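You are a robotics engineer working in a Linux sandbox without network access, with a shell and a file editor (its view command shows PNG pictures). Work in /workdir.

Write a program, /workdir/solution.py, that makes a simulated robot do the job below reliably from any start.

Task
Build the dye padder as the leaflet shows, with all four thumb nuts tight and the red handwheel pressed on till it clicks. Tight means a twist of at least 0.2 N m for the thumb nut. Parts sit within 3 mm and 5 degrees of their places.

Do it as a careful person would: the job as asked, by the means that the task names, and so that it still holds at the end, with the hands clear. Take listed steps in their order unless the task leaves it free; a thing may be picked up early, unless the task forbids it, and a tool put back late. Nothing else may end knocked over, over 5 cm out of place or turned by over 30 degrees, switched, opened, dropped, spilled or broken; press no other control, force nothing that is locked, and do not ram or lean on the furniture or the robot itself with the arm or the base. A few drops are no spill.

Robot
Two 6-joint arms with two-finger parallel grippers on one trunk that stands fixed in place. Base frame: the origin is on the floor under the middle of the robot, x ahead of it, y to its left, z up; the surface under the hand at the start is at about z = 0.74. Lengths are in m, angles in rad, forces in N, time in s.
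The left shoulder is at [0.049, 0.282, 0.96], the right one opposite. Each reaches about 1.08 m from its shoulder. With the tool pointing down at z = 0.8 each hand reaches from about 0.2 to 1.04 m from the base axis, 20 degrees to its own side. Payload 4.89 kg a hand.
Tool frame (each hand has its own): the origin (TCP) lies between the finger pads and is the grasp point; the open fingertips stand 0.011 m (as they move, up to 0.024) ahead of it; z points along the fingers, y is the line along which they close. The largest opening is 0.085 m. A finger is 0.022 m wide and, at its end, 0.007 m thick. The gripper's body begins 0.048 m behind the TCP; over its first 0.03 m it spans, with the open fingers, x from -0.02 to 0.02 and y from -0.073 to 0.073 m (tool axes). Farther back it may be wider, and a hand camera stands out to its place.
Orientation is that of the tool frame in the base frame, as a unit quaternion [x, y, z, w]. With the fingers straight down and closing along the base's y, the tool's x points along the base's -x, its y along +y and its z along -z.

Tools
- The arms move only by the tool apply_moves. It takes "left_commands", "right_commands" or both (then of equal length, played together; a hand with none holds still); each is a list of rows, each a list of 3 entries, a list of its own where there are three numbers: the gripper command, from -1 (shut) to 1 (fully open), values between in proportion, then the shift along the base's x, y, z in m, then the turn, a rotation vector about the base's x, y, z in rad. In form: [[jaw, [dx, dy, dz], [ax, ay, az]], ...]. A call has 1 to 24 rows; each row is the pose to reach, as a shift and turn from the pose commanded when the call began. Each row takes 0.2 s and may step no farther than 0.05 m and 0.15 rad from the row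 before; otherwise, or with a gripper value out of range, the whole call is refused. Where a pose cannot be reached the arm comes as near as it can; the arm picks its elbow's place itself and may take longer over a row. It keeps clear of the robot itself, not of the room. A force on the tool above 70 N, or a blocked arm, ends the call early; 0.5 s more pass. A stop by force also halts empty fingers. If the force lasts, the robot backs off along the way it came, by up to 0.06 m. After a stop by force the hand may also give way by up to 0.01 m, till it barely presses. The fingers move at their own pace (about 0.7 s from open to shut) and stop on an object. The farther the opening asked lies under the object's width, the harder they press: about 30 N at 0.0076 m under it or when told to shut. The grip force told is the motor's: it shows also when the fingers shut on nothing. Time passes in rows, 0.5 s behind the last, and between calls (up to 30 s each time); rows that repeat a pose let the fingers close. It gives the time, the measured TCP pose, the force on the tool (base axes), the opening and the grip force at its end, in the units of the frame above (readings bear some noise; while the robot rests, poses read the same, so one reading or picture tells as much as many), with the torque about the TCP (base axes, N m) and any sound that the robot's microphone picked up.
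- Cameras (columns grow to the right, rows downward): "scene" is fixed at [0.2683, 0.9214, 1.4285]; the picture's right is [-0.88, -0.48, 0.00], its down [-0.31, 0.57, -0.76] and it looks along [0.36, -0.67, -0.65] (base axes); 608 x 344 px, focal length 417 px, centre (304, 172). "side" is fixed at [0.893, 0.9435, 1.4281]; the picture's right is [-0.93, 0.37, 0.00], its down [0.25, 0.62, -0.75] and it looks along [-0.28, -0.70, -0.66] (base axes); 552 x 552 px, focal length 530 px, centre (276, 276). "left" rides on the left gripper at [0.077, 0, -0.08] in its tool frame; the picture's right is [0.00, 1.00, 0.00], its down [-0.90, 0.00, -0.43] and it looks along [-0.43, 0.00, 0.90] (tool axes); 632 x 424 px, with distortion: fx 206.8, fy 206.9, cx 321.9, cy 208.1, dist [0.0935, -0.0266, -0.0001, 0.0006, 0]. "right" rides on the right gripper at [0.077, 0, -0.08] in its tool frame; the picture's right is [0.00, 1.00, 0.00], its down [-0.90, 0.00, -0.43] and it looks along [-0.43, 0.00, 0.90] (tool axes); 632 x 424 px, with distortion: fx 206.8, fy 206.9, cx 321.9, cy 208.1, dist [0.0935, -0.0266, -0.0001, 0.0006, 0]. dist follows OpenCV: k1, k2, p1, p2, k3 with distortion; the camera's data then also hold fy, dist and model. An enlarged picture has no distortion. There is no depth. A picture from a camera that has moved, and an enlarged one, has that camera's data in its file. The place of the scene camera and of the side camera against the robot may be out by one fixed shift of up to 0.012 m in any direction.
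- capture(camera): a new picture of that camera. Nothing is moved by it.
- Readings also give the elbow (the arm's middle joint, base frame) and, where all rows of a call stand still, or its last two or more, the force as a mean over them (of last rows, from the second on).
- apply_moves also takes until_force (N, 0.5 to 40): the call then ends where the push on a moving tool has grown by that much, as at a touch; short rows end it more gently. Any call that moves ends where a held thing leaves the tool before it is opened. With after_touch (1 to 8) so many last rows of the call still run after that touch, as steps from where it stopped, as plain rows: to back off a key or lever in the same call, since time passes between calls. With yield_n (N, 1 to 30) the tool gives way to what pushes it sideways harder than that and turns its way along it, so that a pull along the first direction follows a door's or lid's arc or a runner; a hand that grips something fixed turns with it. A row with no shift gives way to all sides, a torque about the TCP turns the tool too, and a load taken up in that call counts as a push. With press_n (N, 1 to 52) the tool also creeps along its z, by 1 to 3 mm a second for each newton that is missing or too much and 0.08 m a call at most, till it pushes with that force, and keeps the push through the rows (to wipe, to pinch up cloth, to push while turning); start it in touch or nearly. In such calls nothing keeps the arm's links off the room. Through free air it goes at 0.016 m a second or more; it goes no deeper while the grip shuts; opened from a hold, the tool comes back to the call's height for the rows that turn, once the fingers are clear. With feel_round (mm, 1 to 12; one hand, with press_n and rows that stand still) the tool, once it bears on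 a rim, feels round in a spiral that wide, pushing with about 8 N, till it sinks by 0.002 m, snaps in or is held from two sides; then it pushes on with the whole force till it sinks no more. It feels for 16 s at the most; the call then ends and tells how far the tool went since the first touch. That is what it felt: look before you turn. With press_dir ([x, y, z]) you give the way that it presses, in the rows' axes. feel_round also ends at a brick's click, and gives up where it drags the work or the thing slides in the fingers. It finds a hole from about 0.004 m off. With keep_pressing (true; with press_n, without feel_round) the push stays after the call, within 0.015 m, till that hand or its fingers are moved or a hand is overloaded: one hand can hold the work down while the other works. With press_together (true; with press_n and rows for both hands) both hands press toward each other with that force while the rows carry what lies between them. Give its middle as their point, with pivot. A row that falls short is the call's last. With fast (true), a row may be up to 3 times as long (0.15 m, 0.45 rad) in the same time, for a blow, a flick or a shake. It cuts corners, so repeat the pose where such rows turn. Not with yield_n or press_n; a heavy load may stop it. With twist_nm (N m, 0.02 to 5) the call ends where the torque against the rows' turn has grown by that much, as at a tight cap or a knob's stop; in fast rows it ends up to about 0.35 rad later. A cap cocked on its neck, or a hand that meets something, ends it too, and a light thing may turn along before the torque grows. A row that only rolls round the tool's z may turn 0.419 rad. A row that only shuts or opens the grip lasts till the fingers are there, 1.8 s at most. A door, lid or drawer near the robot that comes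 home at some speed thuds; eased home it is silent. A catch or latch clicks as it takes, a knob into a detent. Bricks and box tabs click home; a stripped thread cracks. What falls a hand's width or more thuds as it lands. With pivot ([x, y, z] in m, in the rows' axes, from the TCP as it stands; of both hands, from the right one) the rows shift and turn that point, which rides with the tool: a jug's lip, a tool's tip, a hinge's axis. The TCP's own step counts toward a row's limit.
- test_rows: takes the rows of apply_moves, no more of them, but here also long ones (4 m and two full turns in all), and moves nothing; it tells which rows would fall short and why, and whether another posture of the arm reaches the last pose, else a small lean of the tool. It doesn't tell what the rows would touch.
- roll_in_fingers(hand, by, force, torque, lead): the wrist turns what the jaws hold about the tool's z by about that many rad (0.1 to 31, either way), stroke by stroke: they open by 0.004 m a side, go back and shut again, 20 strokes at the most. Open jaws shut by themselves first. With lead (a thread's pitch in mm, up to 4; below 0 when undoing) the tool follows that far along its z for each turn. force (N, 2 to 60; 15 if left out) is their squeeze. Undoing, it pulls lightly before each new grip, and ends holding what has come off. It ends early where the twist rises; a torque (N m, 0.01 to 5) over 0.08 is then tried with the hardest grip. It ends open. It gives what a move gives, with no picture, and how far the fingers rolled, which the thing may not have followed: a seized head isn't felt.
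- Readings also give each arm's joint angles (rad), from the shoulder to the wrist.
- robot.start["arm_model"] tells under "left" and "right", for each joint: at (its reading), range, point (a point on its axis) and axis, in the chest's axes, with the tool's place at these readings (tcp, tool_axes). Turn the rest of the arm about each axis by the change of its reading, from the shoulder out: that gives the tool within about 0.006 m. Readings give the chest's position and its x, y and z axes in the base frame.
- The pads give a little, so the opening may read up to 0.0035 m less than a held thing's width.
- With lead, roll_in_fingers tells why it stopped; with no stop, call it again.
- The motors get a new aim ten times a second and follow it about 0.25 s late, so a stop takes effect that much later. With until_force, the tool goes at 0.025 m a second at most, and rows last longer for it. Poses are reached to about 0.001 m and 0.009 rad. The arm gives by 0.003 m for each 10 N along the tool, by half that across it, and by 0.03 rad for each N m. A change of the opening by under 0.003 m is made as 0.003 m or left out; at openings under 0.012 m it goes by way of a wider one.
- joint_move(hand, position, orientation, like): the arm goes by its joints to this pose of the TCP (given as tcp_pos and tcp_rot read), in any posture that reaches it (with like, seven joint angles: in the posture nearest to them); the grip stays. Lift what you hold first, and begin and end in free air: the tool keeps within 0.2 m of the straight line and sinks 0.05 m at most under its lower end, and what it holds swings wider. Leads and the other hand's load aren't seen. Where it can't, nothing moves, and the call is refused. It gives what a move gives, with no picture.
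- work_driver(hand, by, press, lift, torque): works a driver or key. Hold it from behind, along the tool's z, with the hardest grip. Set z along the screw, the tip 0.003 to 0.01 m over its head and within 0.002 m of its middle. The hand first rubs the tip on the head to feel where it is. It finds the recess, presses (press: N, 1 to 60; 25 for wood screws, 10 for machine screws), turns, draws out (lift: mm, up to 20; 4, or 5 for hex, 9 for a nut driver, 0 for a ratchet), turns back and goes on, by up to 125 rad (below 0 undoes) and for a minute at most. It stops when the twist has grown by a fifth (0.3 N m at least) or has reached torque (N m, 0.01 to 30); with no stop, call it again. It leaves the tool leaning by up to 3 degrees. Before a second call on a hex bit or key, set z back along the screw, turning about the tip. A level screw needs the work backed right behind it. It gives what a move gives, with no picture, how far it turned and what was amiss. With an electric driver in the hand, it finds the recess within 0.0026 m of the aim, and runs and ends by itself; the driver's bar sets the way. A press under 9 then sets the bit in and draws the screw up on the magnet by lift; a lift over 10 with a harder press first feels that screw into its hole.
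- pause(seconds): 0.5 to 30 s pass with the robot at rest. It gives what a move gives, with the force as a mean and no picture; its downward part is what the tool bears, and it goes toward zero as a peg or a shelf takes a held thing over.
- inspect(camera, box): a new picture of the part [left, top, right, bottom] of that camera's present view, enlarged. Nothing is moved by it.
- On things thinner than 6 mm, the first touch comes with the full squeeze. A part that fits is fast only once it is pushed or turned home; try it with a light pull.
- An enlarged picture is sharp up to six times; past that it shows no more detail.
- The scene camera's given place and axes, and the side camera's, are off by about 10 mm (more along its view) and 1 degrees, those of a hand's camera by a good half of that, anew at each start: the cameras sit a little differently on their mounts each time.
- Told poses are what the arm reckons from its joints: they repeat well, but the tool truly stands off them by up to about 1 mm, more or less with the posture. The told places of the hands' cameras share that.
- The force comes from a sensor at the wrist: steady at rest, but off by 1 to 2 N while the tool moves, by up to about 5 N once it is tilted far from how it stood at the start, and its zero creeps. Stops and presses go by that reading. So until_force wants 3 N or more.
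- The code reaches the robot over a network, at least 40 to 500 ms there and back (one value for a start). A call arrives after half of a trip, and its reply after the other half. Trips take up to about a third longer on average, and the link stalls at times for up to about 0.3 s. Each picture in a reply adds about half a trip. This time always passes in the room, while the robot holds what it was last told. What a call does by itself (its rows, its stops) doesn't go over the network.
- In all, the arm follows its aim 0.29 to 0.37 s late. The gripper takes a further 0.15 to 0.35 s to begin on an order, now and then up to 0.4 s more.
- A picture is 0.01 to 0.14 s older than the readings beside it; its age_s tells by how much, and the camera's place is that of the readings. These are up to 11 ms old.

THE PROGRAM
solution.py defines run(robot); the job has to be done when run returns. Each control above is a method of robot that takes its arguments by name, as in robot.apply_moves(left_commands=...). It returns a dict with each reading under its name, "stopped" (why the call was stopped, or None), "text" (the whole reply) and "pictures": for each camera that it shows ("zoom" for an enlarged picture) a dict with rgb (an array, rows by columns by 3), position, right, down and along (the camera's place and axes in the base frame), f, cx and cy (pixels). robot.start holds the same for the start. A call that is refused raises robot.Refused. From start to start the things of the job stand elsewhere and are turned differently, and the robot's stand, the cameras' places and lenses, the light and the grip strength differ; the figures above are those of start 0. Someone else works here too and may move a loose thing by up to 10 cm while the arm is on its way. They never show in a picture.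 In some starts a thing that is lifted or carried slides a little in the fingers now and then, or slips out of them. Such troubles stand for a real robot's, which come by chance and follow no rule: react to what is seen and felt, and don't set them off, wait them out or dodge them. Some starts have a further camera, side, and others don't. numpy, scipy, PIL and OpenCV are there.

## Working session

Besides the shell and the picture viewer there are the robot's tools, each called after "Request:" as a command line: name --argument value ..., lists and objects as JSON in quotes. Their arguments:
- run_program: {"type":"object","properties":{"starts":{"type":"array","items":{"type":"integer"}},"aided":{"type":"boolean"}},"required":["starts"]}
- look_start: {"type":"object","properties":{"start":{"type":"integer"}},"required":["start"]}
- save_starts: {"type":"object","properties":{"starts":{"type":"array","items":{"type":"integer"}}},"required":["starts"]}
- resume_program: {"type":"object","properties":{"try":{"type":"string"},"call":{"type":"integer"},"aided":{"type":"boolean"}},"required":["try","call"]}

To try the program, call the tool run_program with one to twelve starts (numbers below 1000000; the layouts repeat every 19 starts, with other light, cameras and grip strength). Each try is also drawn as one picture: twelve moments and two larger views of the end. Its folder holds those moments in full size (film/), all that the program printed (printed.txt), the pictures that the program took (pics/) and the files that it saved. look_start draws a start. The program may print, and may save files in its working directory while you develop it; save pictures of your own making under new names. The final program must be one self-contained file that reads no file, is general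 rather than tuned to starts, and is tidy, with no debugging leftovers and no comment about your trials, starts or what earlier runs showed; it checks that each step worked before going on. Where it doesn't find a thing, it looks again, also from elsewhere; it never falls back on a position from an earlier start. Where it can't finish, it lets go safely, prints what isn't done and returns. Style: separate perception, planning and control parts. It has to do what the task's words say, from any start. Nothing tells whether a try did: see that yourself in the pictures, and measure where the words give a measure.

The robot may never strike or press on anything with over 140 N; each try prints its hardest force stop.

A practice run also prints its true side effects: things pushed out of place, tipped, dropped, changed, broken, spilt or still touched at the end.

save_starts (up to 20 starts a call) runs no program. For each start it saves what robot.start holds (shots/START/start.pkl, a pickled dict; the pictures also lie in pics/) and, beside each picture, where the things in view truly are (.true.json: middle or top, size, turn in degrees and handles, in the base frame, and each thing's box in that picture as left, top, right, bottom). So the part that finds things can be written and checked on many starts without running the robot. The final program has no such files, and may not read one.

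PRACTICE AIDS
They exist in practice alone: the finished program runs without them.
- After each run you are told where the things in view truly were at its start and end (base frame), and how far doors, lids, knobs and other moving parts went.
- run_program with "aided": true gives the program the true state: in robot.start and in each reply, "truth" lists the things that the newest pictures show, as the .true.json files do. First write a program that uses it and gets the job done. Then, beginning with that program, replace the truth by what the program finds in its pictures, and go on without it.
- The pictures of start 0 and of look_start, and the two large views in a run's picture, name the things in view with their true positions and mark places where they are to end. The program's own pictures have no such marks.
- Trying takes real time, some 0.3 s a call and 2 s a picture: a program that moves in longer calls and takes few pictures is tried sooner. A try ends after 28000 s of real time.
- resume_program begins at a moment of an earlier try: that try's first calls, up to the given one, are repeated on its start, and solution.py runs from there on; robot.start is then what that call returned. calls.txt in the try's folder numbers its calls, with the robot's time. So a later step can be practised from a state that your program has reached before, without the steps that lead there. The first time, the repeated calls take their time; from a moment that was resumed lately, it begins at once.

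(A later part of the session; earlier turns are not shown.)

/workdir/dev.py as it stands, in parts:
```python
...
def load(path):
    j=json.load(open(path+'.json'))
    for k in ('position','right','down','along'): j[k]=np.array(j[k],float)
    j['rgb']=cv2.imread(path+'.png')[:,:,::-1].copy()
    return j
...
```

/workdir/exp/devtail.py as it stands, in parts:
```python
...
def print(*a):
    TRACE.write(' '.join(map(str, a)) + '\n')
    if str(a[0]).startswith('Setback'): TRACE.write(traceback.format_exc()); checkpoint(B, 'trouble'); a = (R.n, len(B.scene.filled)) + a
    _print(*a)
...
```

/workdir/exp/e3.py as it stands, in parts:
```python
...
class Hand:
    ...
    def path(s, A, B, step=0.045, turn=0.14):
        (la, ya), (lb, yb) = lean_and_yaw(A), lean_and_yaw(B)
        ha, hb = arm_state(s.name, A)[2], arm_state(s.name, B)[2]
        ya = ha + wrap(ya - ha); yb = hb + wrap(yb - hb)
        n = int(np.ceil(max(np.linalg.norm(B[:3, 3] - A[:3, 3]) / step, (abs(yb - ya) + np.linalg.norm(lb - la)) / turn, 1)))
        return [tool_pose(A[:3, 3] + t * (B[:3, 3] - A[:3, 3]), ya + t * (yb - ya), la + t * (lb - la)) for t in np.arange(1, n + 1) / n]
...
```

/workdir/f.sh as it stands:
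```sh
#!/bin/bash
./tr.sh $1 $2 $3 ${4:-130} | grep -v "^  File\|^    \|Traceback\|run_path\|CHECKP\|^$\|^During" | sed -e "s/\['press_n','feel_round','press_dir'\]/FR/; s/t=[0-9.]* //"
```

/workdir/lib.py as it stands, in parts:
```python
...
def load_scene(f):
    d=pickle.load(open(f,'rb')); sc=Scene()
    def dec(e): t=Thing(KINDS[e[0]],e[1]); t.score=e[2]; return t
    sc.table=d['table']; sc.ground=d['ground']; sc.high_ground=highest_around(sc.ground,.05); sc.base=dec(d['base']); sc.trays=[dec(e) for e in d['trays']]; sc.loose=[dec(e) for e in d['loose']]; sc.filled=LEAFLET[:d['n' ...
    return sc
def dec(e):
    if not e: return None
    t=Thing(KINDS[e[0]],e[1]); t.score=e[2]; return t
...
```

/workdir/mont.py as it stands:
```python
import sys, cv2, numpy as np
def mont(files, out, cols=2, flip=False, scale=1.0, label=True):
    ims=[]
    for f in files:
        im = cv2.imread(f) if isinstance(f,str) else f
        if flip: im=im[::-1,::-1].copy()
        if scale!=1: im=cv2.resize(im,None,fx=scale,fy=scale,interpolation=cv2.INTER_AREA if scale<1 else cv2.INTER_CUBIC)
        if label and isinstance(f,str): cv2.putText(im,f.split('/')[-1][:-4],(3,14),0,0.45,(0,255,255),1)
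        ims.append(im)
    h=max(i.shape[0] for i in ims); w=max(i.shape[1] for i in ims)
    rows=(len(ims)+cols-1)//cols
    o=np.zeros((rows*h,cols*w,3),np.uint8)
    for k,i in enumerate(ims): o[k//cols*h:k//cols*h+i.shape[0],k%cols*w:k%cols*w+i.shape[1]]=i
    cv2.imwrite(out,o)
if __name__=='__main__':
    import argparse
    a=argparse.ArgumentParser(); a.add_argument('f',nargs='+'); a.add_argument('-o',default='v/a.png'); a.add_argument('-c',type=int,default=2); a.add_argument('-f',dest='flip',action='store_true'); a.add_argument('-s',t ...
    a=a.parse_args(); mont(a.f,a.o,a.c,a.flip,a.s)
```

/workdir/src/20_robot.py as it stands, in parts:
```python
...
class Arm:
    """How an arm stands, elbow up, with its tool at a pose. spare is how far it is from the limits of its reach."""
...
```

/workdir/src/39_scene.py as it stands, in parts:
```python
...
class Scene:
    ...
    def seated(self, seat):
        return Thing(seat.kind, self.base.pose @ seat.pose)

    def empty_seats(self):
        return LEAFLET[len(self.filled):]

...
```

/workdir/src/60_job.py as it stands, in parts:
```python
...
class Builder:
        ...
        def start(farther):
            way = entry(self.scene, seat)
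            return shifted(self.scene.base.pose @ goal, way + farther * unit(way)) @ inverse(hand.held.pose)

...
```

```bash
cd /workdir && for r in 026_start290 026_start289 026_start300; do echo == $r; grep "roll_in" runs/$r/trace.txt | cut -d' ' -f1,3,9- | cut -c1-250; tail -42 runs/$r/trace.txt | grep -B3 -A1 twist_nm | cut -c1-330; done
```

```text
== 026_start290
641 right t=1398.8 real 139.3 F[0.9, -1.2, 0.1] M[0.17, 0.13, 0.01] w0.0384 g0.1 p[0.4865, 0.2547, 0.8874] {'fingers rolled': 15.708, 'strokes': 6} 
644 right t=1465.9 real 175.4 F[0.6, -1.0, -0.2] M[0.14, 0.09, 0.01] w0.0384 g0.2 p[0.4866, 0.2549, 0.8878] {'fingers rolled': 15.708, 'strokes': 6} 
647 right t=1504.2 real 93.3 F[0.6, -1.6, 0.0] M[0.22, 0.08, 0.01] w0.0384 g0.0 p[0.487, 0.2553, 0.8905] {'stopped': 'the twist at the wrist rose to the torque asked for', 'fingers rolled': 3.526, 'strokes': 4} 
680 right t=1623.2 real 167.8 F[1.1, -1.3, -0.2] M[0.18, 0.15, 0.0] w0.0377 g0.1 p[0.524, 0.2133, 0.8877] {'fingers rolled': 15.708, 'strokes': 6} 
683 right t=1689.6 real 178.5 F[1.2, -1.3, 0.0] M[0.18, 0.18, 0.01] w0.0381 g0.1 p[0.5239, 0.2132, 0.8877] {'fingers rolled': 15.708, 'strokes': 6} 
686 right t=1728.8 real 106.8 F[1.2, -2.0, -0.2] M[0.27, 0.17, 0.01] w0.0381 g0.1 p[0.5236, 0.213, 0.8903] {'stopped': 'the twist at the wrist rose to the torque asked for', 'fingers rolled': 3.979, 'strokes': 4} 
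719 right t=1847.0 real 145.7 F[1.1, -1.2, -0.4] M[0.18, 0.16, 0.01] w0.0384 g0.1 p[0.3598, 0.1414, 0.889] {'fingers rolled': 15.708, 'strokes': 6} 
722 right t=1913.3 real 172.7 F[1.5, -0.9, -0.2] M[0.13, 0.21, 0.02] w0.0384 g0.1 p[0.3595, 0.1416, 0.888] {'fingers rolled': 15.708, 'strokes': 6} 
725 right t=1953.7 real 106.9 F[1.2, -1.5, -0.3] M[0.21, 0.18, 0.01] w0.0381 g0.0 p[0.3596, 0.142, 0.8897] {'stopped': 'the twist at the wrist rose to the torque asked for', 'fingers rolled': 4.433, 'strokes': 4} 
760 right t=2075.4 real 168.6 F[0.7, -0.7, -0.3] M[0.09, 0.09, 0.01] w0.0381 g0.0 p[0.397, 0.1003, 0.8878] {'fingers rolled': 15.708, 'strokes': 6} 
763 right t=2142.3 real 168.4 F[1.0, -0.8, 0.1] M[0.11, 0.16, 0.01] w0.0381 g0.0 p[0.3968, 0.0999, 0.8882] {'fingers rolled': 15.708, 'strokes': 6} 
766 right t=2181.4 real 88.4 F[1.5, -0.5, -0.3] M[0.08, 0.22, 0.02] w0.0381 g0.1 p[0.3969, 0.1, 0.8901] {'stopped': 'the twist at the wrist rose to the torque asked for', 'fingers rolled': 3.979, 'strokes': 4} 
823 apply_moves right 3 [] t=2292.3 real 1.5 F[1.2, -1.0, 0.4] M[0.14, 0.16, 0.03] w0.0377 g0.0 p[0.4875, 0.2555, 0.8905]  
824 apply_moves right 1 [] t=2294.1 real 4.9 F[-0.5, 0.7, 0.2] M[0.06, -0.09, 0.0] w0.0252 g37.1 p[0.4873, 0.2557, 0.8906]  
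825 apply_moves right 2 [] t=2295.4 real 7.4 F[-0.4, 1.0, -0.2] M[0.04, -0.04, -0.01] w0.0252 g36.9 p[0.4873, 0.2557, 0.8906]  
826 apply_moves right 16 ['twist_nm'] t=2298.5 real 15.2 F[0.6, 0.2, 0.0] M[0.12, 0.1, 0.03] w0.0252 g37.0 p[0.4874, 0.2557, 0.8906] {'stopped': 'stopped in row 6 (right hand): the torque grew by the amount asked; the commanded pose is now the measured one', 'stopped in row 6 (right hand)': 'the torque grew by the amount asked; 
827 apply_moves right 1 [] t=2300.1 real 6.8 F[0.9, -1.0, -0.5] M[0.14, 0.14, 0.02] w0.0326 g0.1 p[0.4874, 0.2557, 0.8906]  
--
831 apply_moves right 3 [] t=2306.7 real 1.9 F[1.0, -0.6, 0.3] M[0.08, 0.16, 0.02] w0.0381 g0.0 p[0.5245, 0.2145, 0.8902]  
832 apply_moves right 1 [] t=2308.6 real 5.6 F[1.5, -3.1, 1.2] M[0.25, 0.25, 0.01] w0.0252 g36.8 p[0.5247, 0.2142, 0.8904]  
833 apply_moves right 2 [] t=2310.0 real 7.3 F[1.8, -0.4, 0.2] M[-0.12, -0.1, 0.12] w0.0252 g36.8 p[0.5247, 0.2142, 0.8904]  
834 apply_moves right 16 ['twist_nm'] t=2311.3 real 6.9 F[0.7, -0.5, 0.3] M[-0.02, 0.01, -0.07] w0.0252 g36.6 p[0.5247, 0.2142, 0.8903] {'stopped': 'stopped in row 2 (right hand): the torque grew by the amount asked; the commanded pose is now the measured one', 'stopped in row 2 (right hand)': 'the torque grew by the amount aske
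835 apply_moves right 1 [] t=2313.1 real 7.0 F[0.4, -1.4, 0.2] M[0.19, 0.07, 0.01] w0.0326 g0.1 p[0.5247, 0.2143, 0.8903]  
--
839 apply_moves right 3 [] t=2320.2 real 1.9 F[0.3, -0.8, -0.1] M[0.13, 0.05, 0.03] w0.0381 g0.1 p[0.3605, 0.1423, 0.8905]  
840 apply_moves right 1 [] t=2321.8 real 4.4 F[-0.2, 0.0, -0.3] M[0.31, 0.24, 0.0] w0.0258 g37.4 p[0.3604, 0.1423, 0.8907]  
841 apply_moves right 2 [] t=2323.3 real 6.4 F[0.1, 0.1, -0.2] M[-0.02, -0.11, 0.07] w0.0258 g36.7 p[0.3604, 0.1423, 0.8907]  
842 apply_moves right 16 ['twist_nm'] t=2324.7 real 5.7 F[0.5, -1.3, 0.2] M[0.24, 0.25, -0.16] w0.0258 g36.5 p[0.3604, 0.1423, 0.8906] {'stopped': 'stopped in row 3 (right hand): the torque grew by the amount asked; the commanded pose is now the measured one', 'stopped in row 3 (right hand)': 'the torque grew by the amount asked
843 apply_moves right 1 [] t=2326.2 real 5.9 F[0.6, -0.9, -0.2] M[0.12, 0.09, 0.02] w0.0337 g0.0 p[0.3604, 0.1423, 0.8906]  
--
847 apply_moves right 3 [] t=2332.8 real 2.0 F[0.7, -0.5, -0.1] M[0.08, 0.1, 0.03] w0.0377 g0.1 p[0.3977, 0.1015, 0.8906]  
848 apply_moves right 1 [] t=2334.6 real 5.8 F[1.8, -2.8, 0.1] M[0.3, 0.13, 0.06] w0.0252 g36.4 p[0.3981, 0.1011, 0.8908]  
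849 apply_moves right 2 [] t=2336.0 real 7.6 F[1.2, -0.5, -0.3] M[-0.15, -0.09, 0.13] w0.0252 g36.3 p[0.398, 0.1011, 0.8908]  
850 apply_moves right 16 ['twist_nm'] t=2337.4 real 7.5 F[1.2, -1.4, 0.4] M[0.22, 0.21, -0.09] w0.0252 g36.7 p[0.398, 0.1011, 0.8908] {'stopped': 'stopped in row 3 (right hand): the torque grew by the amount asked; the commanded pose is now the measured one', 'stopped in row 3 (right hand)': 'the torque grew by the amount asked;
851 apply_moves right 1 [] t=2339.0 real 5.8 F[0.9, -0.8, 0.0] M[0.12, 0.12, 0.02] w0.0333 g0.0 p[0.398, 0.1011, 0.8908]  
== 026_start289
777 right t=1416.1 real 158.6 F[1.2, 0.9, -0.3] M[-0.16, 0.19, -0.02] w0.0381 g0.1 p[0.5055, 0.1766, 0.8887] {'fingers rolled': 15.708, 'strokes': 6} 
780 right t=1481.8 real 163.6 F[0.4, 0.8, -0.5] M[-0.14, 0.1, -0.01] w0.0381 g0.1 p[0.5052, 0.1762, 0.8877] {'fingers rolled': 15.708, 'strokes': 6} 
783 right t=1520.1 real 103.5 F[0.8, 0.5, -1.1] M[-0.1, 0.16, -0.03] w0.0385 g0.0 p[0.5052, 0.1766, 0.8907] {'stopped': 'the twist at the wrist rose to the torque asked for', 'fingers rolled': 3.979, 'strokes': 4} 
836 right t=1666.3 real 150.3 F[0.3, 0.1, -0.2] M[-0.05, 0.08, -0.04] w0.0385 g0.1 p[0.5594, 0.1618, 0.8899] {'fingers rolled': 15.708, 'strokes': 6} 
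839 right t=1731.5 real 167.6 F[0.6, 0.3, -0.6] M[-0.09, 0.11, -0.03] w0.0385 g0.1 p[0.5591, 0.1615, 0.8885] {'fingers rolled': 15.708, 'strokes': 6} 
842 right t=1770.5 real 102.7 F[0.5, 0.2, -0.2] M[-0.07, 0.09, -0.03] w0.0385 g0.0 p[0.5593, 0.1615, 0.8905] {'stopped': 'the twist at the wrist rose to the torque asked for', 'fingers rolled': 3.979, 'strokes': 4} 
875 right t=1880.3 real 151.9 F[1.2, 0.8, -0.2] M[-0.15, 0.2, -0.03] w0.0385 g0.1 p[0.4602, 0.0123, 0.8906] {'fingers rolled': 15.708, 'strokes': 6} 
878 right t=1946.7 real 165.0 F[1.2, 0.6, -0.7] M[-0.12, 0.17, -0.03] w0.0385 g0.0 p[0.46, 0.0121, 0.8899] {'fingers rolled': 15.708, 'strokes': 6} 
881 right t=1985.4 real 97.0 F[0.4, 0.3, -0.5] M[-0.06, 0.07, -0.04] w0.0385 g0.1 p[0.4601, 0.0124, 0.8908] {'stopped': 'the twist at the wrist rose to the torque asked for', 'fingers rolled': 3.979, 'strokes': 4} 
934 right t=2131.8 real 141.0 F[0.4, 0.3, -0.8] M[-0.07, 0.06, -0.02] w0.0385 g0.0 p[0.5143, -0.0021, 0.8902] {'fingers rolled': 15.708, 'strokes': 6} 
937 right t=2197.1 real 152.7 F[0.1, 0.2, -0.4] M[-0.05, 0.01, -0.04] w0.0385 g0.0 p[0.5142, -0.0022, 0.8887] {'fingers rolled': 15.708, 'strokes': 6} 
940 right t=2249.8 real 124.4 F[0.6, 0.2, 0.2] M[-0.06, 0.09, -0.04] w0.0381 g0.0 p[0.5138, -0.0027, 0.89] {'stopped': 'the twist at the wrist rose to the torque asked for', 'fingers rolled': 6.632, 'strokes': 6} 
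991 apply_moves right 3 [] t=2340.1 real 1.6 F[0.3, 0.3, 0.0] M[-0.07, 0.04, -0.04] w0.0374 g0.1 p[0.5046, 0.1778, 0.8916]  
992 apply_moves right 1 [] t=2341.5 real 4.5 F[2.1, -2.0, 0.1] M[-0.11, 0.01, -0.04] w0.0259 g29.1 p[0.5055, 0.177, 0.8918]  
993 apply_moves right 2 [] t=2342.7 real 5.7 F[2.9, -3.2, 0.3] M[-0.19, -0.05, -0.03] w0.0259 g29.1 p[0.5054, 0.177, 0.8918]  
994 apply_moves right 16 ['twist_nm'] t=2347.5 real 24.0 F[3.3, -2.2, 0.3] M[-0.11, 0.08, 0.09] w0.0252 g28.8 p[0.5057, 0.177, 0.8916]  
995 apply_moves right 1 [] t=2348.9 real 4.5 F[0.8, 0.5, -0.1] M[-0.1, 0.1, -0.04] w0.0333 g0.1 p[0.5055, 0.1778, 0.8915]  
--
999 apply_moves right 3 [] t=2354.7 real 1.8 F[0.3, -0.4, -0.3] M[0.03, 0.03, -0.03] w0.0381 g0.1 p[0.5583, 0.1633, 0.891]  
1000 apply_moves right 1 [] t=2356.2 real 4.3 F[2.9, -3.9, 0.6] M[-0.09, 0.05, -0.07] w0.0259 g29.0 p[0.5595, 0.1618, 0.8915]  
1001 apply_moves right 2 [] t=2357.4 real 5.1 F[2.1, -2.0, 0.4] M[-0.14, -0.01, -0.03] w0.0259 g28.9 p[0.5595, 0.1618, 0.8915]  
1002 apply_moves right 16 ['twist_nm'] t=2363.4 real 28.9 F[3.1, -4.2, 1.0] M[-0.08, 0.14, 0.11] w0.0252 g29.1 p[0.5598, 0.1619, 0.8915]  
1003 apply_moves right 1 [] t=2365.3 real 7.2 F[1.0, 0.5, 0.2] M[-0.1, 0.12, -0.04] w0.0333 g0.1 p[0.5598, 0.1618, 0.8915]  
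--
1007 apply_moves right 3 [] t=2371.2 real 2.3 F[0.0, 0.0, 0.1] M[-0.02, -0.02, -0.03] w0.0381 g0.1 p[0.4588, 0.0143, 0.891]  
1008 apply_moves right 1 [] t=2372.8 real 5.1 F[3.2, -5.7, 1.3] M[-0.21, -0.01, -0.05] w0.0252 g28.9 p[0.4599, 0.0126, 0.8913]  
1009 apply_moves right 2 [] t=2374.0 real 6.6 F[4.1, -3.9, -0.2] M[-0.4, -0.1, 0.07] w0.0252 g29.0 p[0.4599, 0.0126, 0.8913]  
1010 apply_moves right 16 ['twist_nm'] t=2376.4 real 12.0 F[0.4, -0.3, 0.9] M[-0.17, 0.02, -0.08] w0.0255 g29.2 p[0.4602, 0.0128, 0.8913] {'stopped': 'stopped in row 5 (right hand): the torque grew by the amount asked; the commanded pose is now the measured one', 'stopped in row 5 (right hand)': 'the torque grew by the amount as
1011 apply_moves right 1 [] t=2377.8 real 5.0 F[0.4, 0.8, 0.0] M[-0.13, 0.05, -0.03] w0.0333 g0.0 p[0.4601, 0.0128, 0.8913]  
--
1015 apply_moves right 3 [] t=2383.9 real 1.6 F[0.0, 0.1, 0.4] M[-0.05, -0.02, -0.04] w0.0385 g0.1 p[0.5141, -0.0016, 0.8915]  
1016 apply_moves right 1 [] t=2385.3 real 4.3 F[1.3, -2.3, 0.9] M[-0.06, 0.08, -0.08] w0.0255 g29.2 p[0.5144, -0.0021, 0.8917]  
1017 apply_moves right 2 [] t=2386.6 real 6.2 F[1.7, -1.0, 0.3] M[-0.17, -0.01, -0.02] w0.0255 g29.0 p[0.5144, -0.0021, 0.8916]  
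1018 apply_moves right 16 ['twist_nm'] t=2393.1 real 31.7 F[1.0, -1.1, 0.4] M[0.05, 0.07, -0.09] w0.0252 g28.3 p[0.5147, -0.0018, 0.8914] {'stopped': 'stopped in row 16 (right hand): the torque grew by the amount asked; the commanded pose is now the measured one', 'stopped in row 16 (right hand)': 'the torque grew by the amount 
1019 apply_moves right 1 [] t=2394.5 real 4.7 F[0.3, 0.4, -0.4] M[-0.07, 0.01, -0.04] w0.0333 g0.0 p[0.5147, -0.0018, 0.8914]  
== 026_start300
606 right t=1098.1 real 108.5 F[0.8, -0.5, 0.4] M[0.05, 0.1, -0.02] w0.0383 g0.0 p[0.5017, 0.2458, 0.8876] {'fingers rolled': 15.708, 'strokes': 6} 
609 right t=1165.4 real 135.9 F[1.0, 0.2, -1.0] M[-0.03, 0.13, -0.03] w0.0389 g0.1 p[0.5014, 0.2452, 0.8894] {'fingers rolled': 15.708, 'strokes': 6} 
612 right t=1243.5 real 183.6 F[1.0, -0.1, -1.1] M[0.02, 0.13, -0.01] w0.0392 g0.1 p[0.5017, 0.2461, 0.8906] {'fingers rolled': 8.325, 'strokes': 8} 
615 right t=1258.6 real 39.9 F[1.2, -0.8, -1.3] M[0.11, 0.16, -0.03] w0.0383 g0.1 p[0.5017, 0.2464, 0.8916] {'stopped': 'the twist at the wrist rose to the torque asked for', 'strokes': 2} 
648 right t=1368.5 real 140.2 F[0.7, -1.4, -0.7] M[0.18, 0.09, -0.03] w0.0383 g0.1 p[0.5273, 0.196, 0.8896] {'fingers rolled': 15.708, 'strokes': 6} 
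651 right t=1435.7 real 166.0 F[1.0, -0.1, -0.4] M[0.0, 0.11, -0.03] w0.0383 g0.0 p[0.5274, 0.1962, 0.8889] {'fingers rolled': 15.708, 'strokes': 6} 
654 right t=1520.9 real 217.4 F[0.9, -0.4, -1.1] M[0.03, 0.1, -0.02] w0.0392 g0.1 p[0.5272, 0.1958, 0.8897] {'fingers rolled': 9.355, 'strokes': 9} 
657 right t=1535.6 real 36.4 F[1.3, -1.2, -0.6] M[0.15, 0.15, -0.02] w0.0383 g0.0 p[0.5271, 0.1957, 0.8914] {'stopped': 'the twist at the wrist rose to the torque asked for', 'strokes': 2} 
689 right t=1644.2 real 155.2 F[1.1, -0.2, -1.1] M[0.01, 0.12, -0.02] w0.0381 g0.2 p[0.35, 0.169, 0.8885] {'fingers rolled': 15.708, 'strokes': 6} 
692 right t=1710.4 real 160.1 F[1.0, -0.4, -1.8] M[0.05, 0.12, -0.01] w0.0381 g0.1 p[0.35, 0.1687, 0.8879] {'fingers rolled': 15.708, 'strokes': 6} 
695 right t=1783.9 real 195.7 F[0.8, -0.8, -0.2] M[0.08, 0.09, -0.02] w0.0383 g0.0 p[0.3502, 0.169, 0.8887] {'stopped': 'the twist at the wrist rose to the torque asked for', 'fingers rolled': 7.802, 'strokes': 8} 
728 right t=1894.6 real 134.7 F[1.5, -1.1, -2.0] M[0.13, 0.18, -0.02] w0.0383 g0.1 p[0.3755, 0.1192, 0.8892] {'fingers rolled': 15.708, 'strokes': 6} 
731 right t=1961.1 real 155.7 F[0.9, -0.9, -1.8] M[0.11, 0.09, -0.02] w0.0383 g0.0 p[0.3756, 0.119, 0.8888] {'fingers rolled': 15.708, 'strokes': 6} 
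734 right t=2039.8 real 200.0 F[1.6, -1.1, -0.7] M[0.13, 0.18, -0.01] w0.0392 g0.0 p[0.3754, 0.119, 0.8889] {'fingers rolled': 8.325, 'strokes': 8} 
737 right t=2055.3 real 30.7 F[1.3, -0.9, -0.7] M[0.12, 0.16, -0.02] w0.0383 g0.1 p[0.3754, 0.1196, 0.8908] {'stopped': 'the twist at the wrist rose to the torque asked for', 'strokes': 2} 
791 apply_moves right 3 [] t=2148.1 real 1.2 F[1.2, -0.7, -0.7] M[0.06, 0.14, -0.02] w0.0375 g0.1 p[0.5028, 0.2461, 0.8917]  
792 apply_moves right 1 [] t=2149.4 real 2.9 F[-0.6, 1.4, -0.6] M[0.01, 0.07, 0.02] w0.0257 g27.9 p[0.5026, 0.2463, 0.8917]  
793 apply_moves right 2 [] t=2150.6 real 3.7 F[0.5, 0.3, -0.4] M[0.0, 0.12, -0.07] w0.0257 g27.4 p[0.5026, 0.2463, 0.8917]  
794 apply_moves right 16 ['twist_nm'] t=2154.5 real 13.7 F[1.4, -1.8, 0.2] M[0.06, 0.08, -0.08] w0.0251 g27.3 p[0.5027, 0.2463, 0.8916] {'stopped': 'stopped in row 10 (right hand): the torque grew by the amount asked; the commanded pose is now the measured one', 'stopped in row 10 (right hand)': 'the torque grew by the amount as
795 apply_moves right 1 [] t=2155.8 real 2.6 F[1.4, -0.7, -0.7] M[0.09, 0.16, -0.02] w0.0332 g0.0 p[0.5026, 0.2463, 0.8917]  
--
799 apply_moves right 3 [] t=2161.3 real 1.6 F[0.7, -0.9, -0.6] M[0.13, 0.07, -0.01] w0.0381 g0.0 p[0.5277, 0.1963, 0.891]  
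800 apply_moves right 1 [] t=2162.7 real 4.2 F[-0.2, -0.3, 0.3] M[0.09, 0.04, 0.04] w0.0257 g27.5 p[0.5278, 0.1963, 0.891]  
801 apply_moves right 2 [] t=2163.8 real 4.6 F[0.2, -0.3, -0.5] M[0.02, -0.11, 0.0] w0.0257 g27.6 p[0.5278, 0.1963, 0.891]  
802 apply_moves right 16 ['twist_nm'] t=2169.2 real 20.5 F[0.8, -0.2, -0.6] M[0.17, 0.18, -0.08] w0.0251 g27.3 p[0.5278, 0.1962, 0.8909] {'stopped': 'stopped in row 16 (right hand): the torque grew by the amount asked; the commanded pose is now the measured one', 'stopped in row 16 (right hand)': 'the torque grew by the amount a
803 apply_moves right 1 [] t=2170.6 real 2.8 F[0.9, -0.7, -0.7] M[0.07, 0.09, -0.02] w0.0332 g0.0 p[0.5278, 0.1962, 0.891]  
--
807 apply_moves right 3 [] t=2176.6 real 1.2 F[1.4, -0.1, -0.5] M[-0.01, 0.18, -0.02] w0.0381 g0.0 p[0.3505, 0.1689, 0.8913]  
808 apply_moves right 1 [] t=2178.0 real 4.2 F[0.7, 1.4, -0.9] M[-0.03, 0.19, 0.03] w0.0259 g28.1 p[0.3504, 0.169, 0.8914]  
809 apply_moves right 2 [] t=2179.1 real 5.3 F[1.1, -0.4, 0.1] M[-0.05, 0.13, -0.01] w0.0259 g27.7 p[0.3504, 0.169, 0.8914]  
810 apply_moves right 16 ['twist_nm'] t=2183.5 real 19.2 F[0.8, -0.3, -0.2] M[0.01, 0.07, 0.09] w0.0251 g27.3 p[0.3504, 0.169, 0.8913]  
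811 apply_moves right 1 [] t=2184.9 real 4.6 F[1.2, -0.2, -0.1] M[0.01, 0.13, -0.03] w0.0332 g0.1 p[0.3504, 0.169, 0.8913]  
--
815 apply_moves right 3 [] t=2190.6 real 1.5 F[1.2, -1.2, -0.9] M[0.14, 0.13, -0.03] w0.0381 g0.1 p[0.3759, 0.1181, 0.8908]  
816 apply_moves right 1 [] t=2191.9 real 4.0 F[-0.6, 1.8, -0.9] M[0.0, 0.0, -0.01] w0.0257 g27.6 p[0.3756, 0.1185, 0.891]  
817 apply_moves right 2 [] t=2193.1 real 4.9 F[-0.5, 2.1, -1.2] M[0.02, 0.12, 0.04] w0.0257 g27.8 p[0.3756, 0.1185, 0.891]  
818 apply_moves right 16 ['twist_nm'] t=2199.1 real 29.0 F[-1.7, 3.0, -1.0] M[0.17, 0.21, 0.15] w0.0251 g27.7 p[0.3757, 0.1186, 0.8912]  
819 apply_moves right 1 [] t=2201.3 real 7.8 F[1.0, 0.1, -0.9] M[-0.04, 0.11, -0.02] w0.0332 g0.1 p[0.3756, 0.1186, 0.8912]  
```

```bash
cd /workdir && python - <<'E'
import json
d=json.load(open('shots/5/pics/000_scene.true.json'))
print(d.keys())
for t in d['things']:
    if 'nut' in t['name'] or 'wheel' in t['name'] or 'base' in t['name']: print(t)
E
ls runs/026_start300 runs/026_start300/film; tail -5 runs/026_start300/calls.txt; for r in runs/026*; do echo == $r; tail -44 $r/trace.txt | grep -B1 twist_nm | grep -v "^--" | sed -e 's/.* M\[[^,]*, [^,]*, \([^]]*\)\] \(w[0-9.]*\) \(g[0-9.]*\) p[^]]*\]\(.*row [0-9]*\)\?.*/\1 \2 \3 \4/' -e "s/{'stopped': 'stopped in \(row [0-9]*\).*/\1/" | paste - - ; done
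```

```text
dict_keys(['time_s', 'things'])
{'name': 'padder base', 'centre': [0.721, 0.337, 0.81], 'size': [0.206, 0.155, 0.14], 'yaw': -174.0, 'tilt': 0, 'foot_top_z': [0.74, 0.88], 'box': [215, 103, 318, 202]}
{'name': 'thumb nut', 'centre': [0.697, 0.064, 0.755], 'size': [0.026, 0.026, 0.014], 'yaw': 42.0, 'tilt': 0, 'foot_top_z': [0.748, 0.762], 'box': [327, 109, 336, 117]}
runs/026_start300:
calls.txt
ck114.pkl
ck135.pkl
ck166.pkl
ck199.pkl
ck235.pkl
ck268.pkl
ck300.pkl
ck331.pkl
ck361.pkl
ck393.pkl
ck423.pkl
ck452.pkl
ck482.pkl
ck512.pkl
ck551.pkl
ck582.pkl
ck624.pkl
ck666.pkl
ck704.pkl
ck746.pkl
ck787.pkl
film
film.png
lens.pkl
pics
pics.pkl
printed.txt
solution.py
trace.txt

runs/026_start300/film:
00_0s.png
01_55s.png
02_87s.png
03_169s.png
04_273s.png
05_422s.png
06_585s.png
07_801s.png
08_987s.png
09_1369s.png
10_1784s.png
11_2208s.png
817 2193.1 s apply_moves
818 2199.1 s apply_moves
819 2201.3 s apply_moves
820 2202.8 s apply_moves
821 2207.6 s apply_moves
== runs/026_start287
0.05 w0.0257 g36.9 	-0.12 w0.0257 g36.9  row 3
-0.12 w0.0257 g37.0 	-0.19 w0.0247 g36.7  row 10
-0.07 w0.0252 g37.1 	-0.03 w0.0252 g37.0  row 5
0.09 w0.0252 g37.3 	-0.12 w0.0252 g36.3  row 3
== runs/026_start289
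-0.03 w0.0259 g29.1 	0.09 w0.0252 g28.8 
-0.03 w0.0259 g28.9 	0.11 w0.0252 g29.1 
0.07 w0.0252 g29.0 	-0.08 w0.0255 g29.2  row 5
-0.02 w0.0255 g29.0 	-0.09 w0.0252 g28.3  row 16
== runs/026_start290
-0.01 w0.0252 g36.9 	0.03 w0.0252 g37.0  row 6
0.12 w0.0252 g36.8 	-0.07 w0.0252 g36.6  row 2
0.07 w0.0258 g36.7 	-0.16 w0.0258 g36.5  row 3
0.13 w0.0252 g36.3 	-0.09 w0.0252 g36.7  row 3
== runs/026_start291
-0.02 w0.0256 g28.0 	-0.13 w0.0256 g27.6  row 3
0.07 w0.0259 g27.7 	0.2 w0.0253 g27.8 
-0.06 w0.0253 g27.8 	-0.01 w0.0253 g26.9  row 5
-0.07 w0.0253 g28.3 	-0.15 w0.0253 g28.1  row 7
== runs/026_start292
0.05 w0.0261 g32.0 	0.15 w0.0249 g31.9 
-0.08 w0.0255 g31.9 	-0.18 w0.0252 g31.9  row 14
-0.07 w0.0261 g31.9 	-0.11 w0.0261 g31.9  row 4
-0.01 w0.0255 g32.1 	-0.11 w0.0252 g31.5  row 12
== runs/026_start293
0.07 w0.0251 g32.5 	-0.02 w0.0251 g32.7  row 3
-0.02 w0.0251 g32.8 	-0.01 w0.0251 g33.2  row 4
0.03 w0.026 g32.4 	0.08 w0.0251 g32.9 
-0.02 w0.0257 g33.2 	-0.1 w0.0251 g32.8  row 13
== runs/026_start294
0.02 w0.0256 g27.8 	-0.02 w0.0253 g28.2  row 16
-0.05 w0.026 g28.2 	-0.13 w0.026 g27.6  row 3
0.08 w0.0256 g28.1 	0.18 w0.026 g27.7 
0.06 w0.026 g27.5 	0.08 w0.0253 g28.0 
== runs/026_start295
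== runs/026_start297
0.16 w0.0251 g29.9 	-0.04 w0.0255 g29.7  row 4
0.01 w0.0258 g30.1 	0.13 w0.0251 g30.4 
0.0 w0.0251 g29.5 	-0.1 w0.0251 g30.1  row 3
-0.01 w0.0255 g29.1 	0.03 w0.0251 g29.4  row 11
== runs/026_start299
0.05 w0.026 g30.7 	-0.14 w0.026 g30.7  row 3
-0.03 w0.0253 g30.7 	-0.04 w0.0253 g31.0  row 7
0.01 w0.0256 g31.0 	-0.05 w0.0256 g31.3  row 3
-0.05 w0.0256 g31.1 	-0.12 w0.0253 g30.4  row 14
== runs/026_start300
-0.07 w0.0257 g27.4 	-0.08 w0.0251 g27.3  row 10
0.0 w0.0257 g27.6 	-0.08 w0.0251 g27.3  row 16
-0.01 w0.0259 g27.7 	0.09 w0.0251 g27.3 
0.04 w0.0257 g27.8 	0.15 w0.0251 g27.7 
== runs/026_start303
0.02 w0.026 g32.4 	-0.17 w0.026 g31.7  row 3
-0.01 w0.0256 g31.8 	-0.13 w0.026 g31.4  row 3
-0.06 w0.026 g32.4 	0.01 w0.0256 g31.7 
0.07 w0.0252 g31.9 	-0.07 w0.0252 g31.2  row 3
```

```bash
cd /workdir && cat tr.sh; ./f.sh 026_start295 825 850 200; grep -A24 "^Setback: the right arm" runs/026_start295/trace.txt | head -30 | cut -c1-150
```

```text
#!/bin/bash
# tr.sh RUN FROM TO : compact trace
awk -v a=$2 -v b=$3 '/^[0-9]+ /{n=$1} n>=a && n<=b' runs/$1/trace.txt | grep -v " inspect " | sed -e 's/apply_moves //; s/real [0-9.]* //; s/\[\] //; s/'"\['until_force'\]"'/uf/; s/, /,/g' | cut -c1-${4:-170}
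825 right 2 F[0.0,-0.1,0.3] M[0.03,0.0,0.03] w0.038 g0.0 p[0.395,0.2242,0.8923]  
826 roll_in_fingers right 0 ['hand','by','torque','lead'] F[0.2,-0.8,0.7] M[0.11,0.03,0.03] w0.038 g0.1 p[0.3961,0.2224,0.8918] {'stopped': 'the twist at the wrist rose to the torque asked fo
827 right 1 F[0.5,-0.8,0.5] M[0.11,0.07,0.02] w0.046 g0.1 p[0.3961,0.2224,0.8918]  
828 right 3 F[-0.2,-0.7,-0.3] M[0.12,-0.03,0.02] w0.046 g0.0 p[0.3959,0.2223,0.9126]  
829 right 1 F[-0.3,-0.6,-0.2] M[0.09,-0.04,0.02] w0.0853 g0.0 p[0.3959,0.2223,0.9125]  
830 right 6 F[0.5,-0.8,0.3] M[0.12,0.07,0.02] w0.0853 g0.0 p[0.382,0.3136,0.9405]  
832 right 3 F[0.2,-0.5,0.2] M[0.08,0.03,0.02] w0.0853 g0.1 p[0.3983,0.2265,0.9376]  
834 right 3 F[0.2,-0.5,0.5] M[0.07,0.03,0.03] w0.0853 g0.1 p[0.4861,0.2315,0.9403]  
  refit_base base 0.80 seen 0.35 moved [ 1.1 -0.5  0.1 -0.2  0.3 -5.3]
SEATED 17 thumb nut 0.86 seen 1.00 [0.3 1.1 0.2] 1.2 mm 0.6 deg
836 right 14 F[0.0,-0.4,0.5] M[0.06,0.01,0.04] w0.0853 g0.1 p[0.6117,-0.0499,0.839]  
838 right 4 F[0.5,-0.3,0.1] M[0.06,0.08,0.02] w0.0853 g0.1 p[0.5719,-0.1345,0.8359]  
840 right 4 F[0.2,-0.3,0.2] M[0.02,0.05,0.03] w0.0853 g0.0 p[0.6503,-0.1866,0.8392]  
  refind handwheel 0.77 seen 1.00 moved [0.3 0.  0.  5.6 8.1 4.4]
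  refind handwheel 0.30 seen 1.00 moved [   0.3   -0.    -2.6  -41.6 -285.1   28.2]
  refind handwheel 0.76 seen 1.00 moved [ 0.  -0.   0.  -0.1 -0.2 -0.1]
842 right 1 F[0.1,-0.5,-0.1] M[0.05,0.02,0.02] w0.0632 g0.0 p[0.6503,-0.1867,0.8396]  
843 right 10 F[-0.3,-0.7,-0.3] M[0.13,0.1,-0.03] w0.0632 g0.0 p[0.6138,-0.1341,0.7953]  
844 right 14 uf F[0.2,-0.5,-0.6] M[0.13,0.18,-0.03] w0.0632 g0.1 p[0.5814,-0.1346,0.7708]  
845 right 1 F[-0.2,-0.7,2.2] M[0.13,0.24,-0.05] w0.0549 g35.5 p[0.5816,-0.1346,0.771]  
846 right 2 F[0.0,-0.7,2.3] M[0.13,0.24,-0.04] w0.0549 g35.5 p[0.5817,-0.1346,0.771]  
847 right 6 F[-0.4,-0.6,-1.3] M[0.13,0.16,-0.06] w0.0549 g34.9 p[0.5816,-0.1344,0.8106]  
848 right 24 F[0.4,-0.7,-0.3] M[0.12,0.05,0.02] w0.0549 g35.7 p[0.3475,0.2759,0.922] {'right hand out of reach,approached as far as the arm can': 'row 19 (row 19: the arm would meet the other
Setback: the right arm fell short.
849 right 24 F[0.2,-0.4,-0.1] M[0.04,0.01,0.03] w0.0549 g35.3 p[0.4226,0.0592,0.9518]  
850 right 11 F[0.6,-0.3,-0.3] M[0.07,0.09,0.03] w0.0549 g35.4 p[0.4425,-0.0002,0.82]  
Setback: the right arm fell short.
Traceback (most recent call last):
  File "solution.py", line 1985, in build
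    self.work(VIEW_OFFSETS[len(setbacks) % len(VIEW_OFFSETS)])
    ~~~~~~~~~^^^^^^^^^^^^^^^^^^^^^^^^^^^^^^^^^^^^^^^^^^^^^^^^^
  File "solution.py", line 1971, in work
    self.mount(seat)
    ~~~~~~~~~~^^^^^^
  File "solution.py", line 2063, in g
    r = f(self, *a, **k); after(self, r); return r
  File "solution.py", line 1939, in mount
    self.bring(seat, sorted((part for part in self.scene.loose if part.kind is seat.kind), key=score_of)[::-1])
    ~~~~~~~~~~^^^^^^^^^^^^^^^^^^^^^^^^^^^^^^^^^^^^^^^^^^^^^^^^^^^^^^^^^^^^^^^^^^^^^^^^^^^^^^^^^^^^^^^^^^^^^^^^^
  File "solution.py", line 1909, in bring
    self.insert(hand, seat, goal)
    ~~~~~~~~~~~^^^^^^^^^^^^^^^^^^
  File "solution.py", line 1798, in insert
    self.align(hand, seat, goal)
    ~~~~~~~~~~^^^^^^^^^^^^^^^^^^
  File "solution.py", line 1735, in align
    self.travel(hand, start(0.01))
    ~~~~~~~~~~~^^^^^^^^^^^^^^^^^^^
  File "solution.py", line 1561, in travel
    hand.move(*plan(self.scene, hand.side, hand.tool, goal, hand.opening, hand.held))
    ~~~~~~~~~^^^^^^^^^^^^^^^^^^^^^^^^^^^^^^^^^^^^^^^^^^^^^^^^^^^^^^^^^^^^^^^^^^^^^^^^
--
Setback: the right arm fell short.
Traceback (most recent call last):
  File "solution.py", line 1985, in build
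    self.work(VIEW_OFFSETS[len(setbacks) % len(VIEW_OFFSETS)])
```

View /workdir/runs/026_start295/film.png

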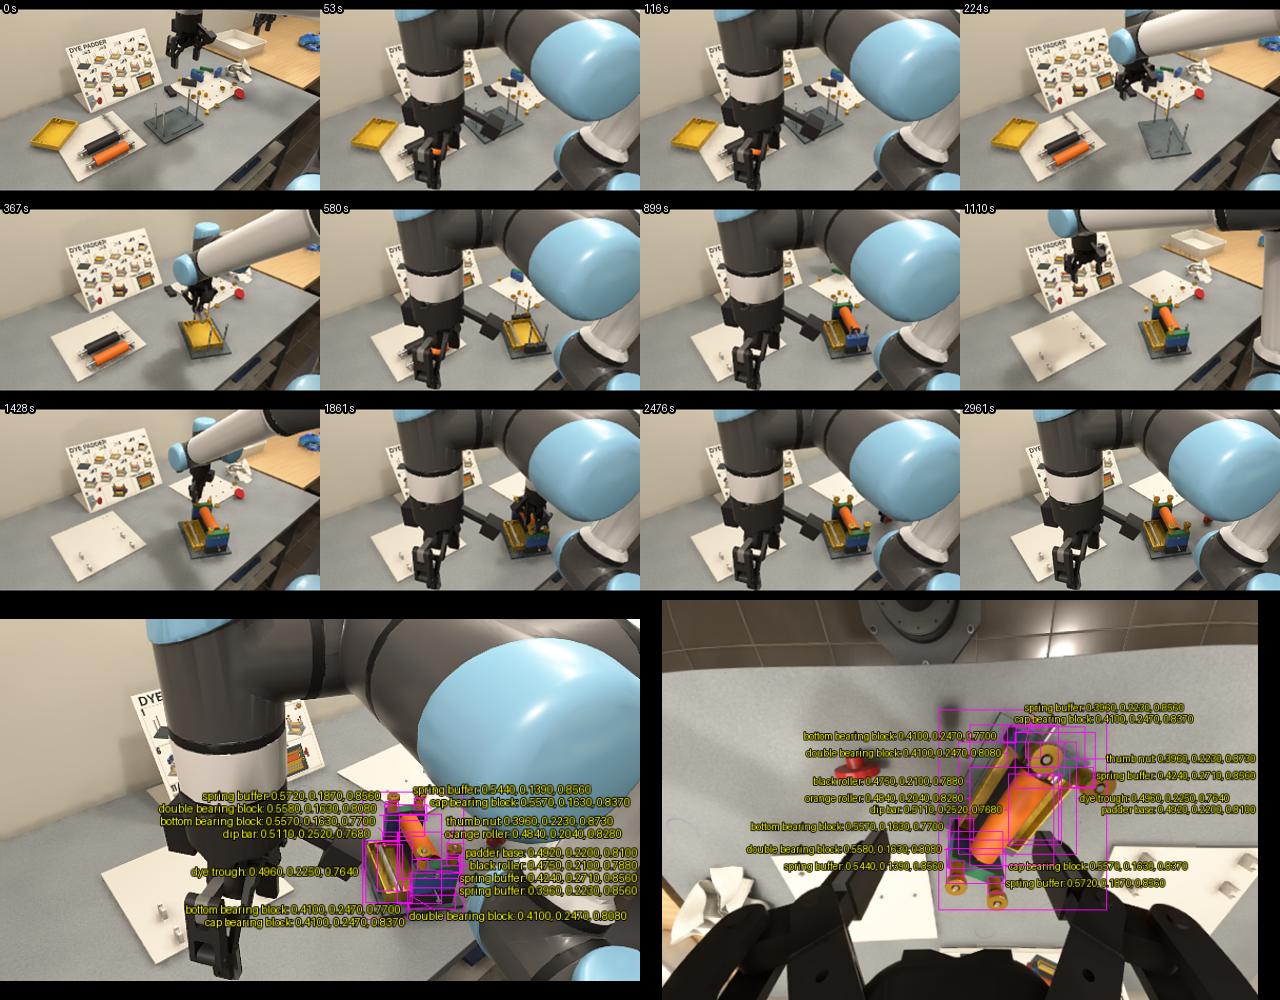

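```bash
cd /workdir && grep -h "out of reach" runs/02[2-6]*/trace.txt | sed 's/.*p\[/p[/' | cut -c1-420 | head -30; grep -l "out of reach" runs/02[2-6]*/trace.txt; cat t55.py | head -30
```

```text
p[0.2994, 0.2342, 0.9345] {'right hand out of reach, approached as far as the arm can': 'row 15 (row 15: the arm would meet the other arm; short by 0.011 m and 0.052 rad)'} 
p[0.3246, 0.2934, 0.9272] {'right hand out of reach, approached as far as the arm can': 'row 1 (row 1: the arm would meet the other arm; short by 0.005 m and 0.035 rad)'} 
p[0.354, 0.3232, 0.9021] {'right hand out of reach, approached as far as the arm can': 'row 6 (row 6: the arm would meet the other arm; short by 0.0 m and 0.07 rad)'} 
p[0.3475, 0.2759, 0.922] {'right hand out of reach, approached as far as the arm can': 'row 19 (row 19: the arm would meet the other arm; short by 0.009 m and 0.0 rad)'} 
p[0.3448, 0.2839, 0.9354] {'right hand out of reach, approached as far as the arm can': 'row 10 (row 10: the arm would meet the other arm; short by 0.029 m and 0.0 rad)'} 
p[0.3444, 0.2841, 0.9369] {'right hand out of reach, approached as far as the arm can': 'row 10 (row 10: the arm would meet the other arm; short by 0.03 m and 0.0 rad)'} 
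p[0.3452, 0.2833, 0.9345] {'right hand out of reach, approached as far as the arm can': 'row 10 (row 10: the arm would meet the other arm; short by 0.029 m and 0.0 rad)'} 
p[0.3449, 0.2823, 0.9345] {'right hand out of reach, approached as far as the arm can': 'row 10 (row 10: the arm would meet the other arm; short by 0.029 m and 0.0 rad)'} 
runs/022_start192/trace.txt
runs/022_start205/trace.txt
runs/026_start295/trace.txt
from lib import *
import os,re
best={}
for d in sorted(glob.glob('runs/0*_start*')):
    if not os.path.exists(d+'/trace.txt'): continue
    m=re.search(r'CHECKPOINT (\d+) surveyed filled 0',open(d+'/trace.txt').read())
    if m and int(m.group(1))<130: best[int(d.split('start')[1])%19]=(d[5:],int(m.group(1)))
if len(sys.argv)==1: print(best); sys.exit()
for lay in range(int(sys.argv[1]),19,2):
    if lay not in best: print(lay,'-'); continue
    sc,_=load_ck(*best[lay]); s=f'{lay} {sc.base.position[:2]} '
    for k in range(5):
        pull=plan_pull(sc)
        if not pull: break
        side,tools=pull; sc.base.pose=tools[-1]@inverse(inverse(sc.base.pose)@tools[0]); s+=f'>{sc.base.position[:2]}'
    b=sc.base.pose; room=sc.room(sc.things(sc.base)); s+=' yaw %.0f cost %.2f '%(np.degrees(heading(b[:3,0])),site_cost(room,np.array(b[:2,3]@[1,1j]),np.array(b[:2,0]@[1,1j])))
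    posts=apply(b,[[x*MM,y*MM,0.16] for x,y in POSTS])
    s+=' spare '+' '.join('%.0f/%.0f'%tuple(Arm(side,tool_pose(p)).spare*1000 for side in (1,-1)) for p in posts)
    print(s,flush=True)
```

```bash
cd /workdir && sed -n 60,200p lib.py; cat > t60.py <<'E'
from lib import *
for run,c in (('026_start295',848),('026_start295',962),('026_start295',1076)):
    d=pickle.load(open(f'runs/{run}/ck{c}.pkl','rb')); h=d['hands'][-1]; T=h['reading']; a=Arm(-1,T)
    print(c,T[:3,3],'z',T[:3,2],'x',T[:3,0],'spare %.3f roll %.2f span %.2f'%(a.spare,a.roll,a.span),a.joints.ravel(), 'left', d['hands'][1]['reading'][:3,3])
    sc=load_scene(f'runs/{run}/ck{c}.pkl'); held=dec(h['held']); seat=sc.empty_seats()[0]
    print(sc.seated(seat).position, held.pose)
import os
for run in ('022_start192','022_start205'):
    for l in open(f'runs/{run}/trace.txt'):
        if 'out of reach' in l:
            n=int(l.split()[0]); print(run,l[:60],os.path.exists(f'runs/{run}/ck{n}.pkl'))
            if os.path.exists(f'runs/{run}/ck{n}.pkl'):
                d=pickle.load(open(f'runs/{run}/ck{n}.pkl','rb')); T=d['hands'][-1]['reading']; a=Arm(-1,T)
                print(T[:3,3],'z',T[:3,2],'x',T[:3,0],'spare %.3f roll %.2f span %.2f'%(a.spare,a.roll,a.span),a.joints.ravel(),'left', d['hands'][1]['reading'][:3,3])
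s=pickle.load(open('shots/0/start.pkl','rb')); print(s['arm_model']['left'])
E
python t60.py
```

```text
    t=Thing(KINDS[e[0]],e[1]); t.score=e[2]; return t
def runpics(run, want=None):
    f=open(f'/workdir/runs/{run}/pics.pkl','rb'); out=[]
    while True:
        try: d=pickle.load(f)
        except Exception: return out
        if want and not want(d): continue
        d['rgb']=cv2.imdecode(d['rgb'],1); p=Picture(d,d['mount'],d['white'],d['width'])
        p.tags,p.hand,p.call,p.held=d['tags'],d['hand'],d['call'],dec(d['held']); sc=p.scene=Scene(); s=d['scene']
        sc.base=dec(s['base']); sc.trays=[dec(e) for e in s['trays']]; sc.loose=[dec(e) for e in s['loose']]; sc.filled=LEAFLET[:s['n']]
        p.carried=p.held and Thing(p.held.kind,p.tool@p.held.pose); out.append(p)
def load_ck(run, n):
    f=f'/workdir/runs/{run}/ck{n}.pkl'; d=pickle.load(open(f,'rb')); return load_scene(f), d['hands']
def show(T): return f"{T[:3,3]} lean {np.degrees(lean_and_yaw(T)[0][:2])} yaw {np.degrees(lean_and_yaw(T)[1]):.0f}"
848 [0.35 0.28 0.92] z [ 0.    0.01 -1.  ] x [-0.87  0.5   0.  ] spare 0.013 roll -1.52 span 0.67 [0.35 0.27 1.16 0.29 0.19 1.16 0.4  0.12 1.16] left [0.31 0.68 1.1 ]
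[0.38 0.27 0.79] [[-0.    0.    1.    0.  ]
 [ 0.    1.    0.    0.  ]
 [-1.    0.   -0.    0.01]
 [ 0.    0.    0.    1.  ]]
962 [0.35 0.28 0.93] z [ 0.    0.01 -1.  ] x [-0.87  0.49  0.  ] spare 0.005 roll -1.52 span 0.68 [0.35 0.28 1.18 0.29 0.2  1.18 0.4  0.13 1.18] left [0.31 0.68 1.1 ]
[0.38 0.27 0.79] [[-0.    0.    1.    0.  ]
 [ 0.    1.    0.    0.  ]
 [-1.    0.   -0.    0.01]
 [ 0.    0.    0.    1.  ]]
1076 [0.34 0.28 0.94] z [ 0.  0. -1.] x [-0.87  0.49  0.  ] spare 0.005 roll -1.52 span 0.68 [0.34 0.28 1.18 0.29 0.2  1.18 0.4  0.13 1.18] left [0.31 0.68 1.1 ]
[0.38 0.27 0.79] [[-0.    0.    1.    0.  ]
 [ 0.    1.    0.    0.  ]
 [-1.    0.   -0.    0.01]
 [ 0.    0.    0.    1.  ]]
022_start192 870 apply_moves right 23 [] t=2404.3 real 10.3 F[0.6, -0.4,  True
[0.3  0.23 0.93] z [-0.22 -0.32 -0.92] x [-0.97  0.02  0.23] spare -0.012 roll -1.00 span 0.72 [0.35 0.31 1.16 0.3  0.23 1.2  0.42 0.17 1.2 ] left [0.32 0.62 1.08]
022_start205 129 apply_moves right 6 [] t=192.0 real 2.0 F[-0.6, 0.3, -0. False
022_start205 757 apply_moves right 19 ['twist_nm'] t=1551.4 real 6.7 F[1. True
[0.35 0.32 0.9 ] z [ 0.03 -0.   -1.  ] x [-0.98 -0.21 -0.03] spare -0.019 roll -0.82 span 0.71 [0.34 0.32 1.14 0.29 0.24 1.14 0.41 0.17 1.14] left [0.32 0.62 1.08]
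{'at': [0.08046, 0.05341, 0.0, 1.80886, 1.86209, 1.5708, 0.08116], 'range': [[-2.96706, 2.96706], [-1.65806, 1.95477], [0.0, 0.0], [0.03491, 2.86234], [-1.15192, 4.76475], [-2.96706, 2.96706], [-3.05433, 3.05433]], 'point': [[0.06, 0.42, 0.0], [0.0489, 0.2824, 0.0], [0.0489, 0.2824, 0.0], [0.082, 0.4112, 0.4244], [0.4563, 0.381, 0.3117], [0.4461, 0.2544, 0.3117], [0.5457, 0.2464, 0.2117]], 'axis': [[0.0, 0.0, -1.0], [0.0804, 0.9968, 0.0], [0.0, 0.0, 0.0], [0.0804, 0.9968, 0.0], [-0.0804, -0.9968, 0.0], [0.9968, -0.0804, -0.0002], [0.0002, 0.0001, 1.0]], 'slides': [False, False, False, False, False, False, False], 'tcp': [0.5457, 0.2464, 0.0697], 'tool_axes': [[-1.0, -0.0006, 0.0002], [-0.0006, 1.0, -0.0001], [-0.0002, -0.0001, -1.0]]}
```

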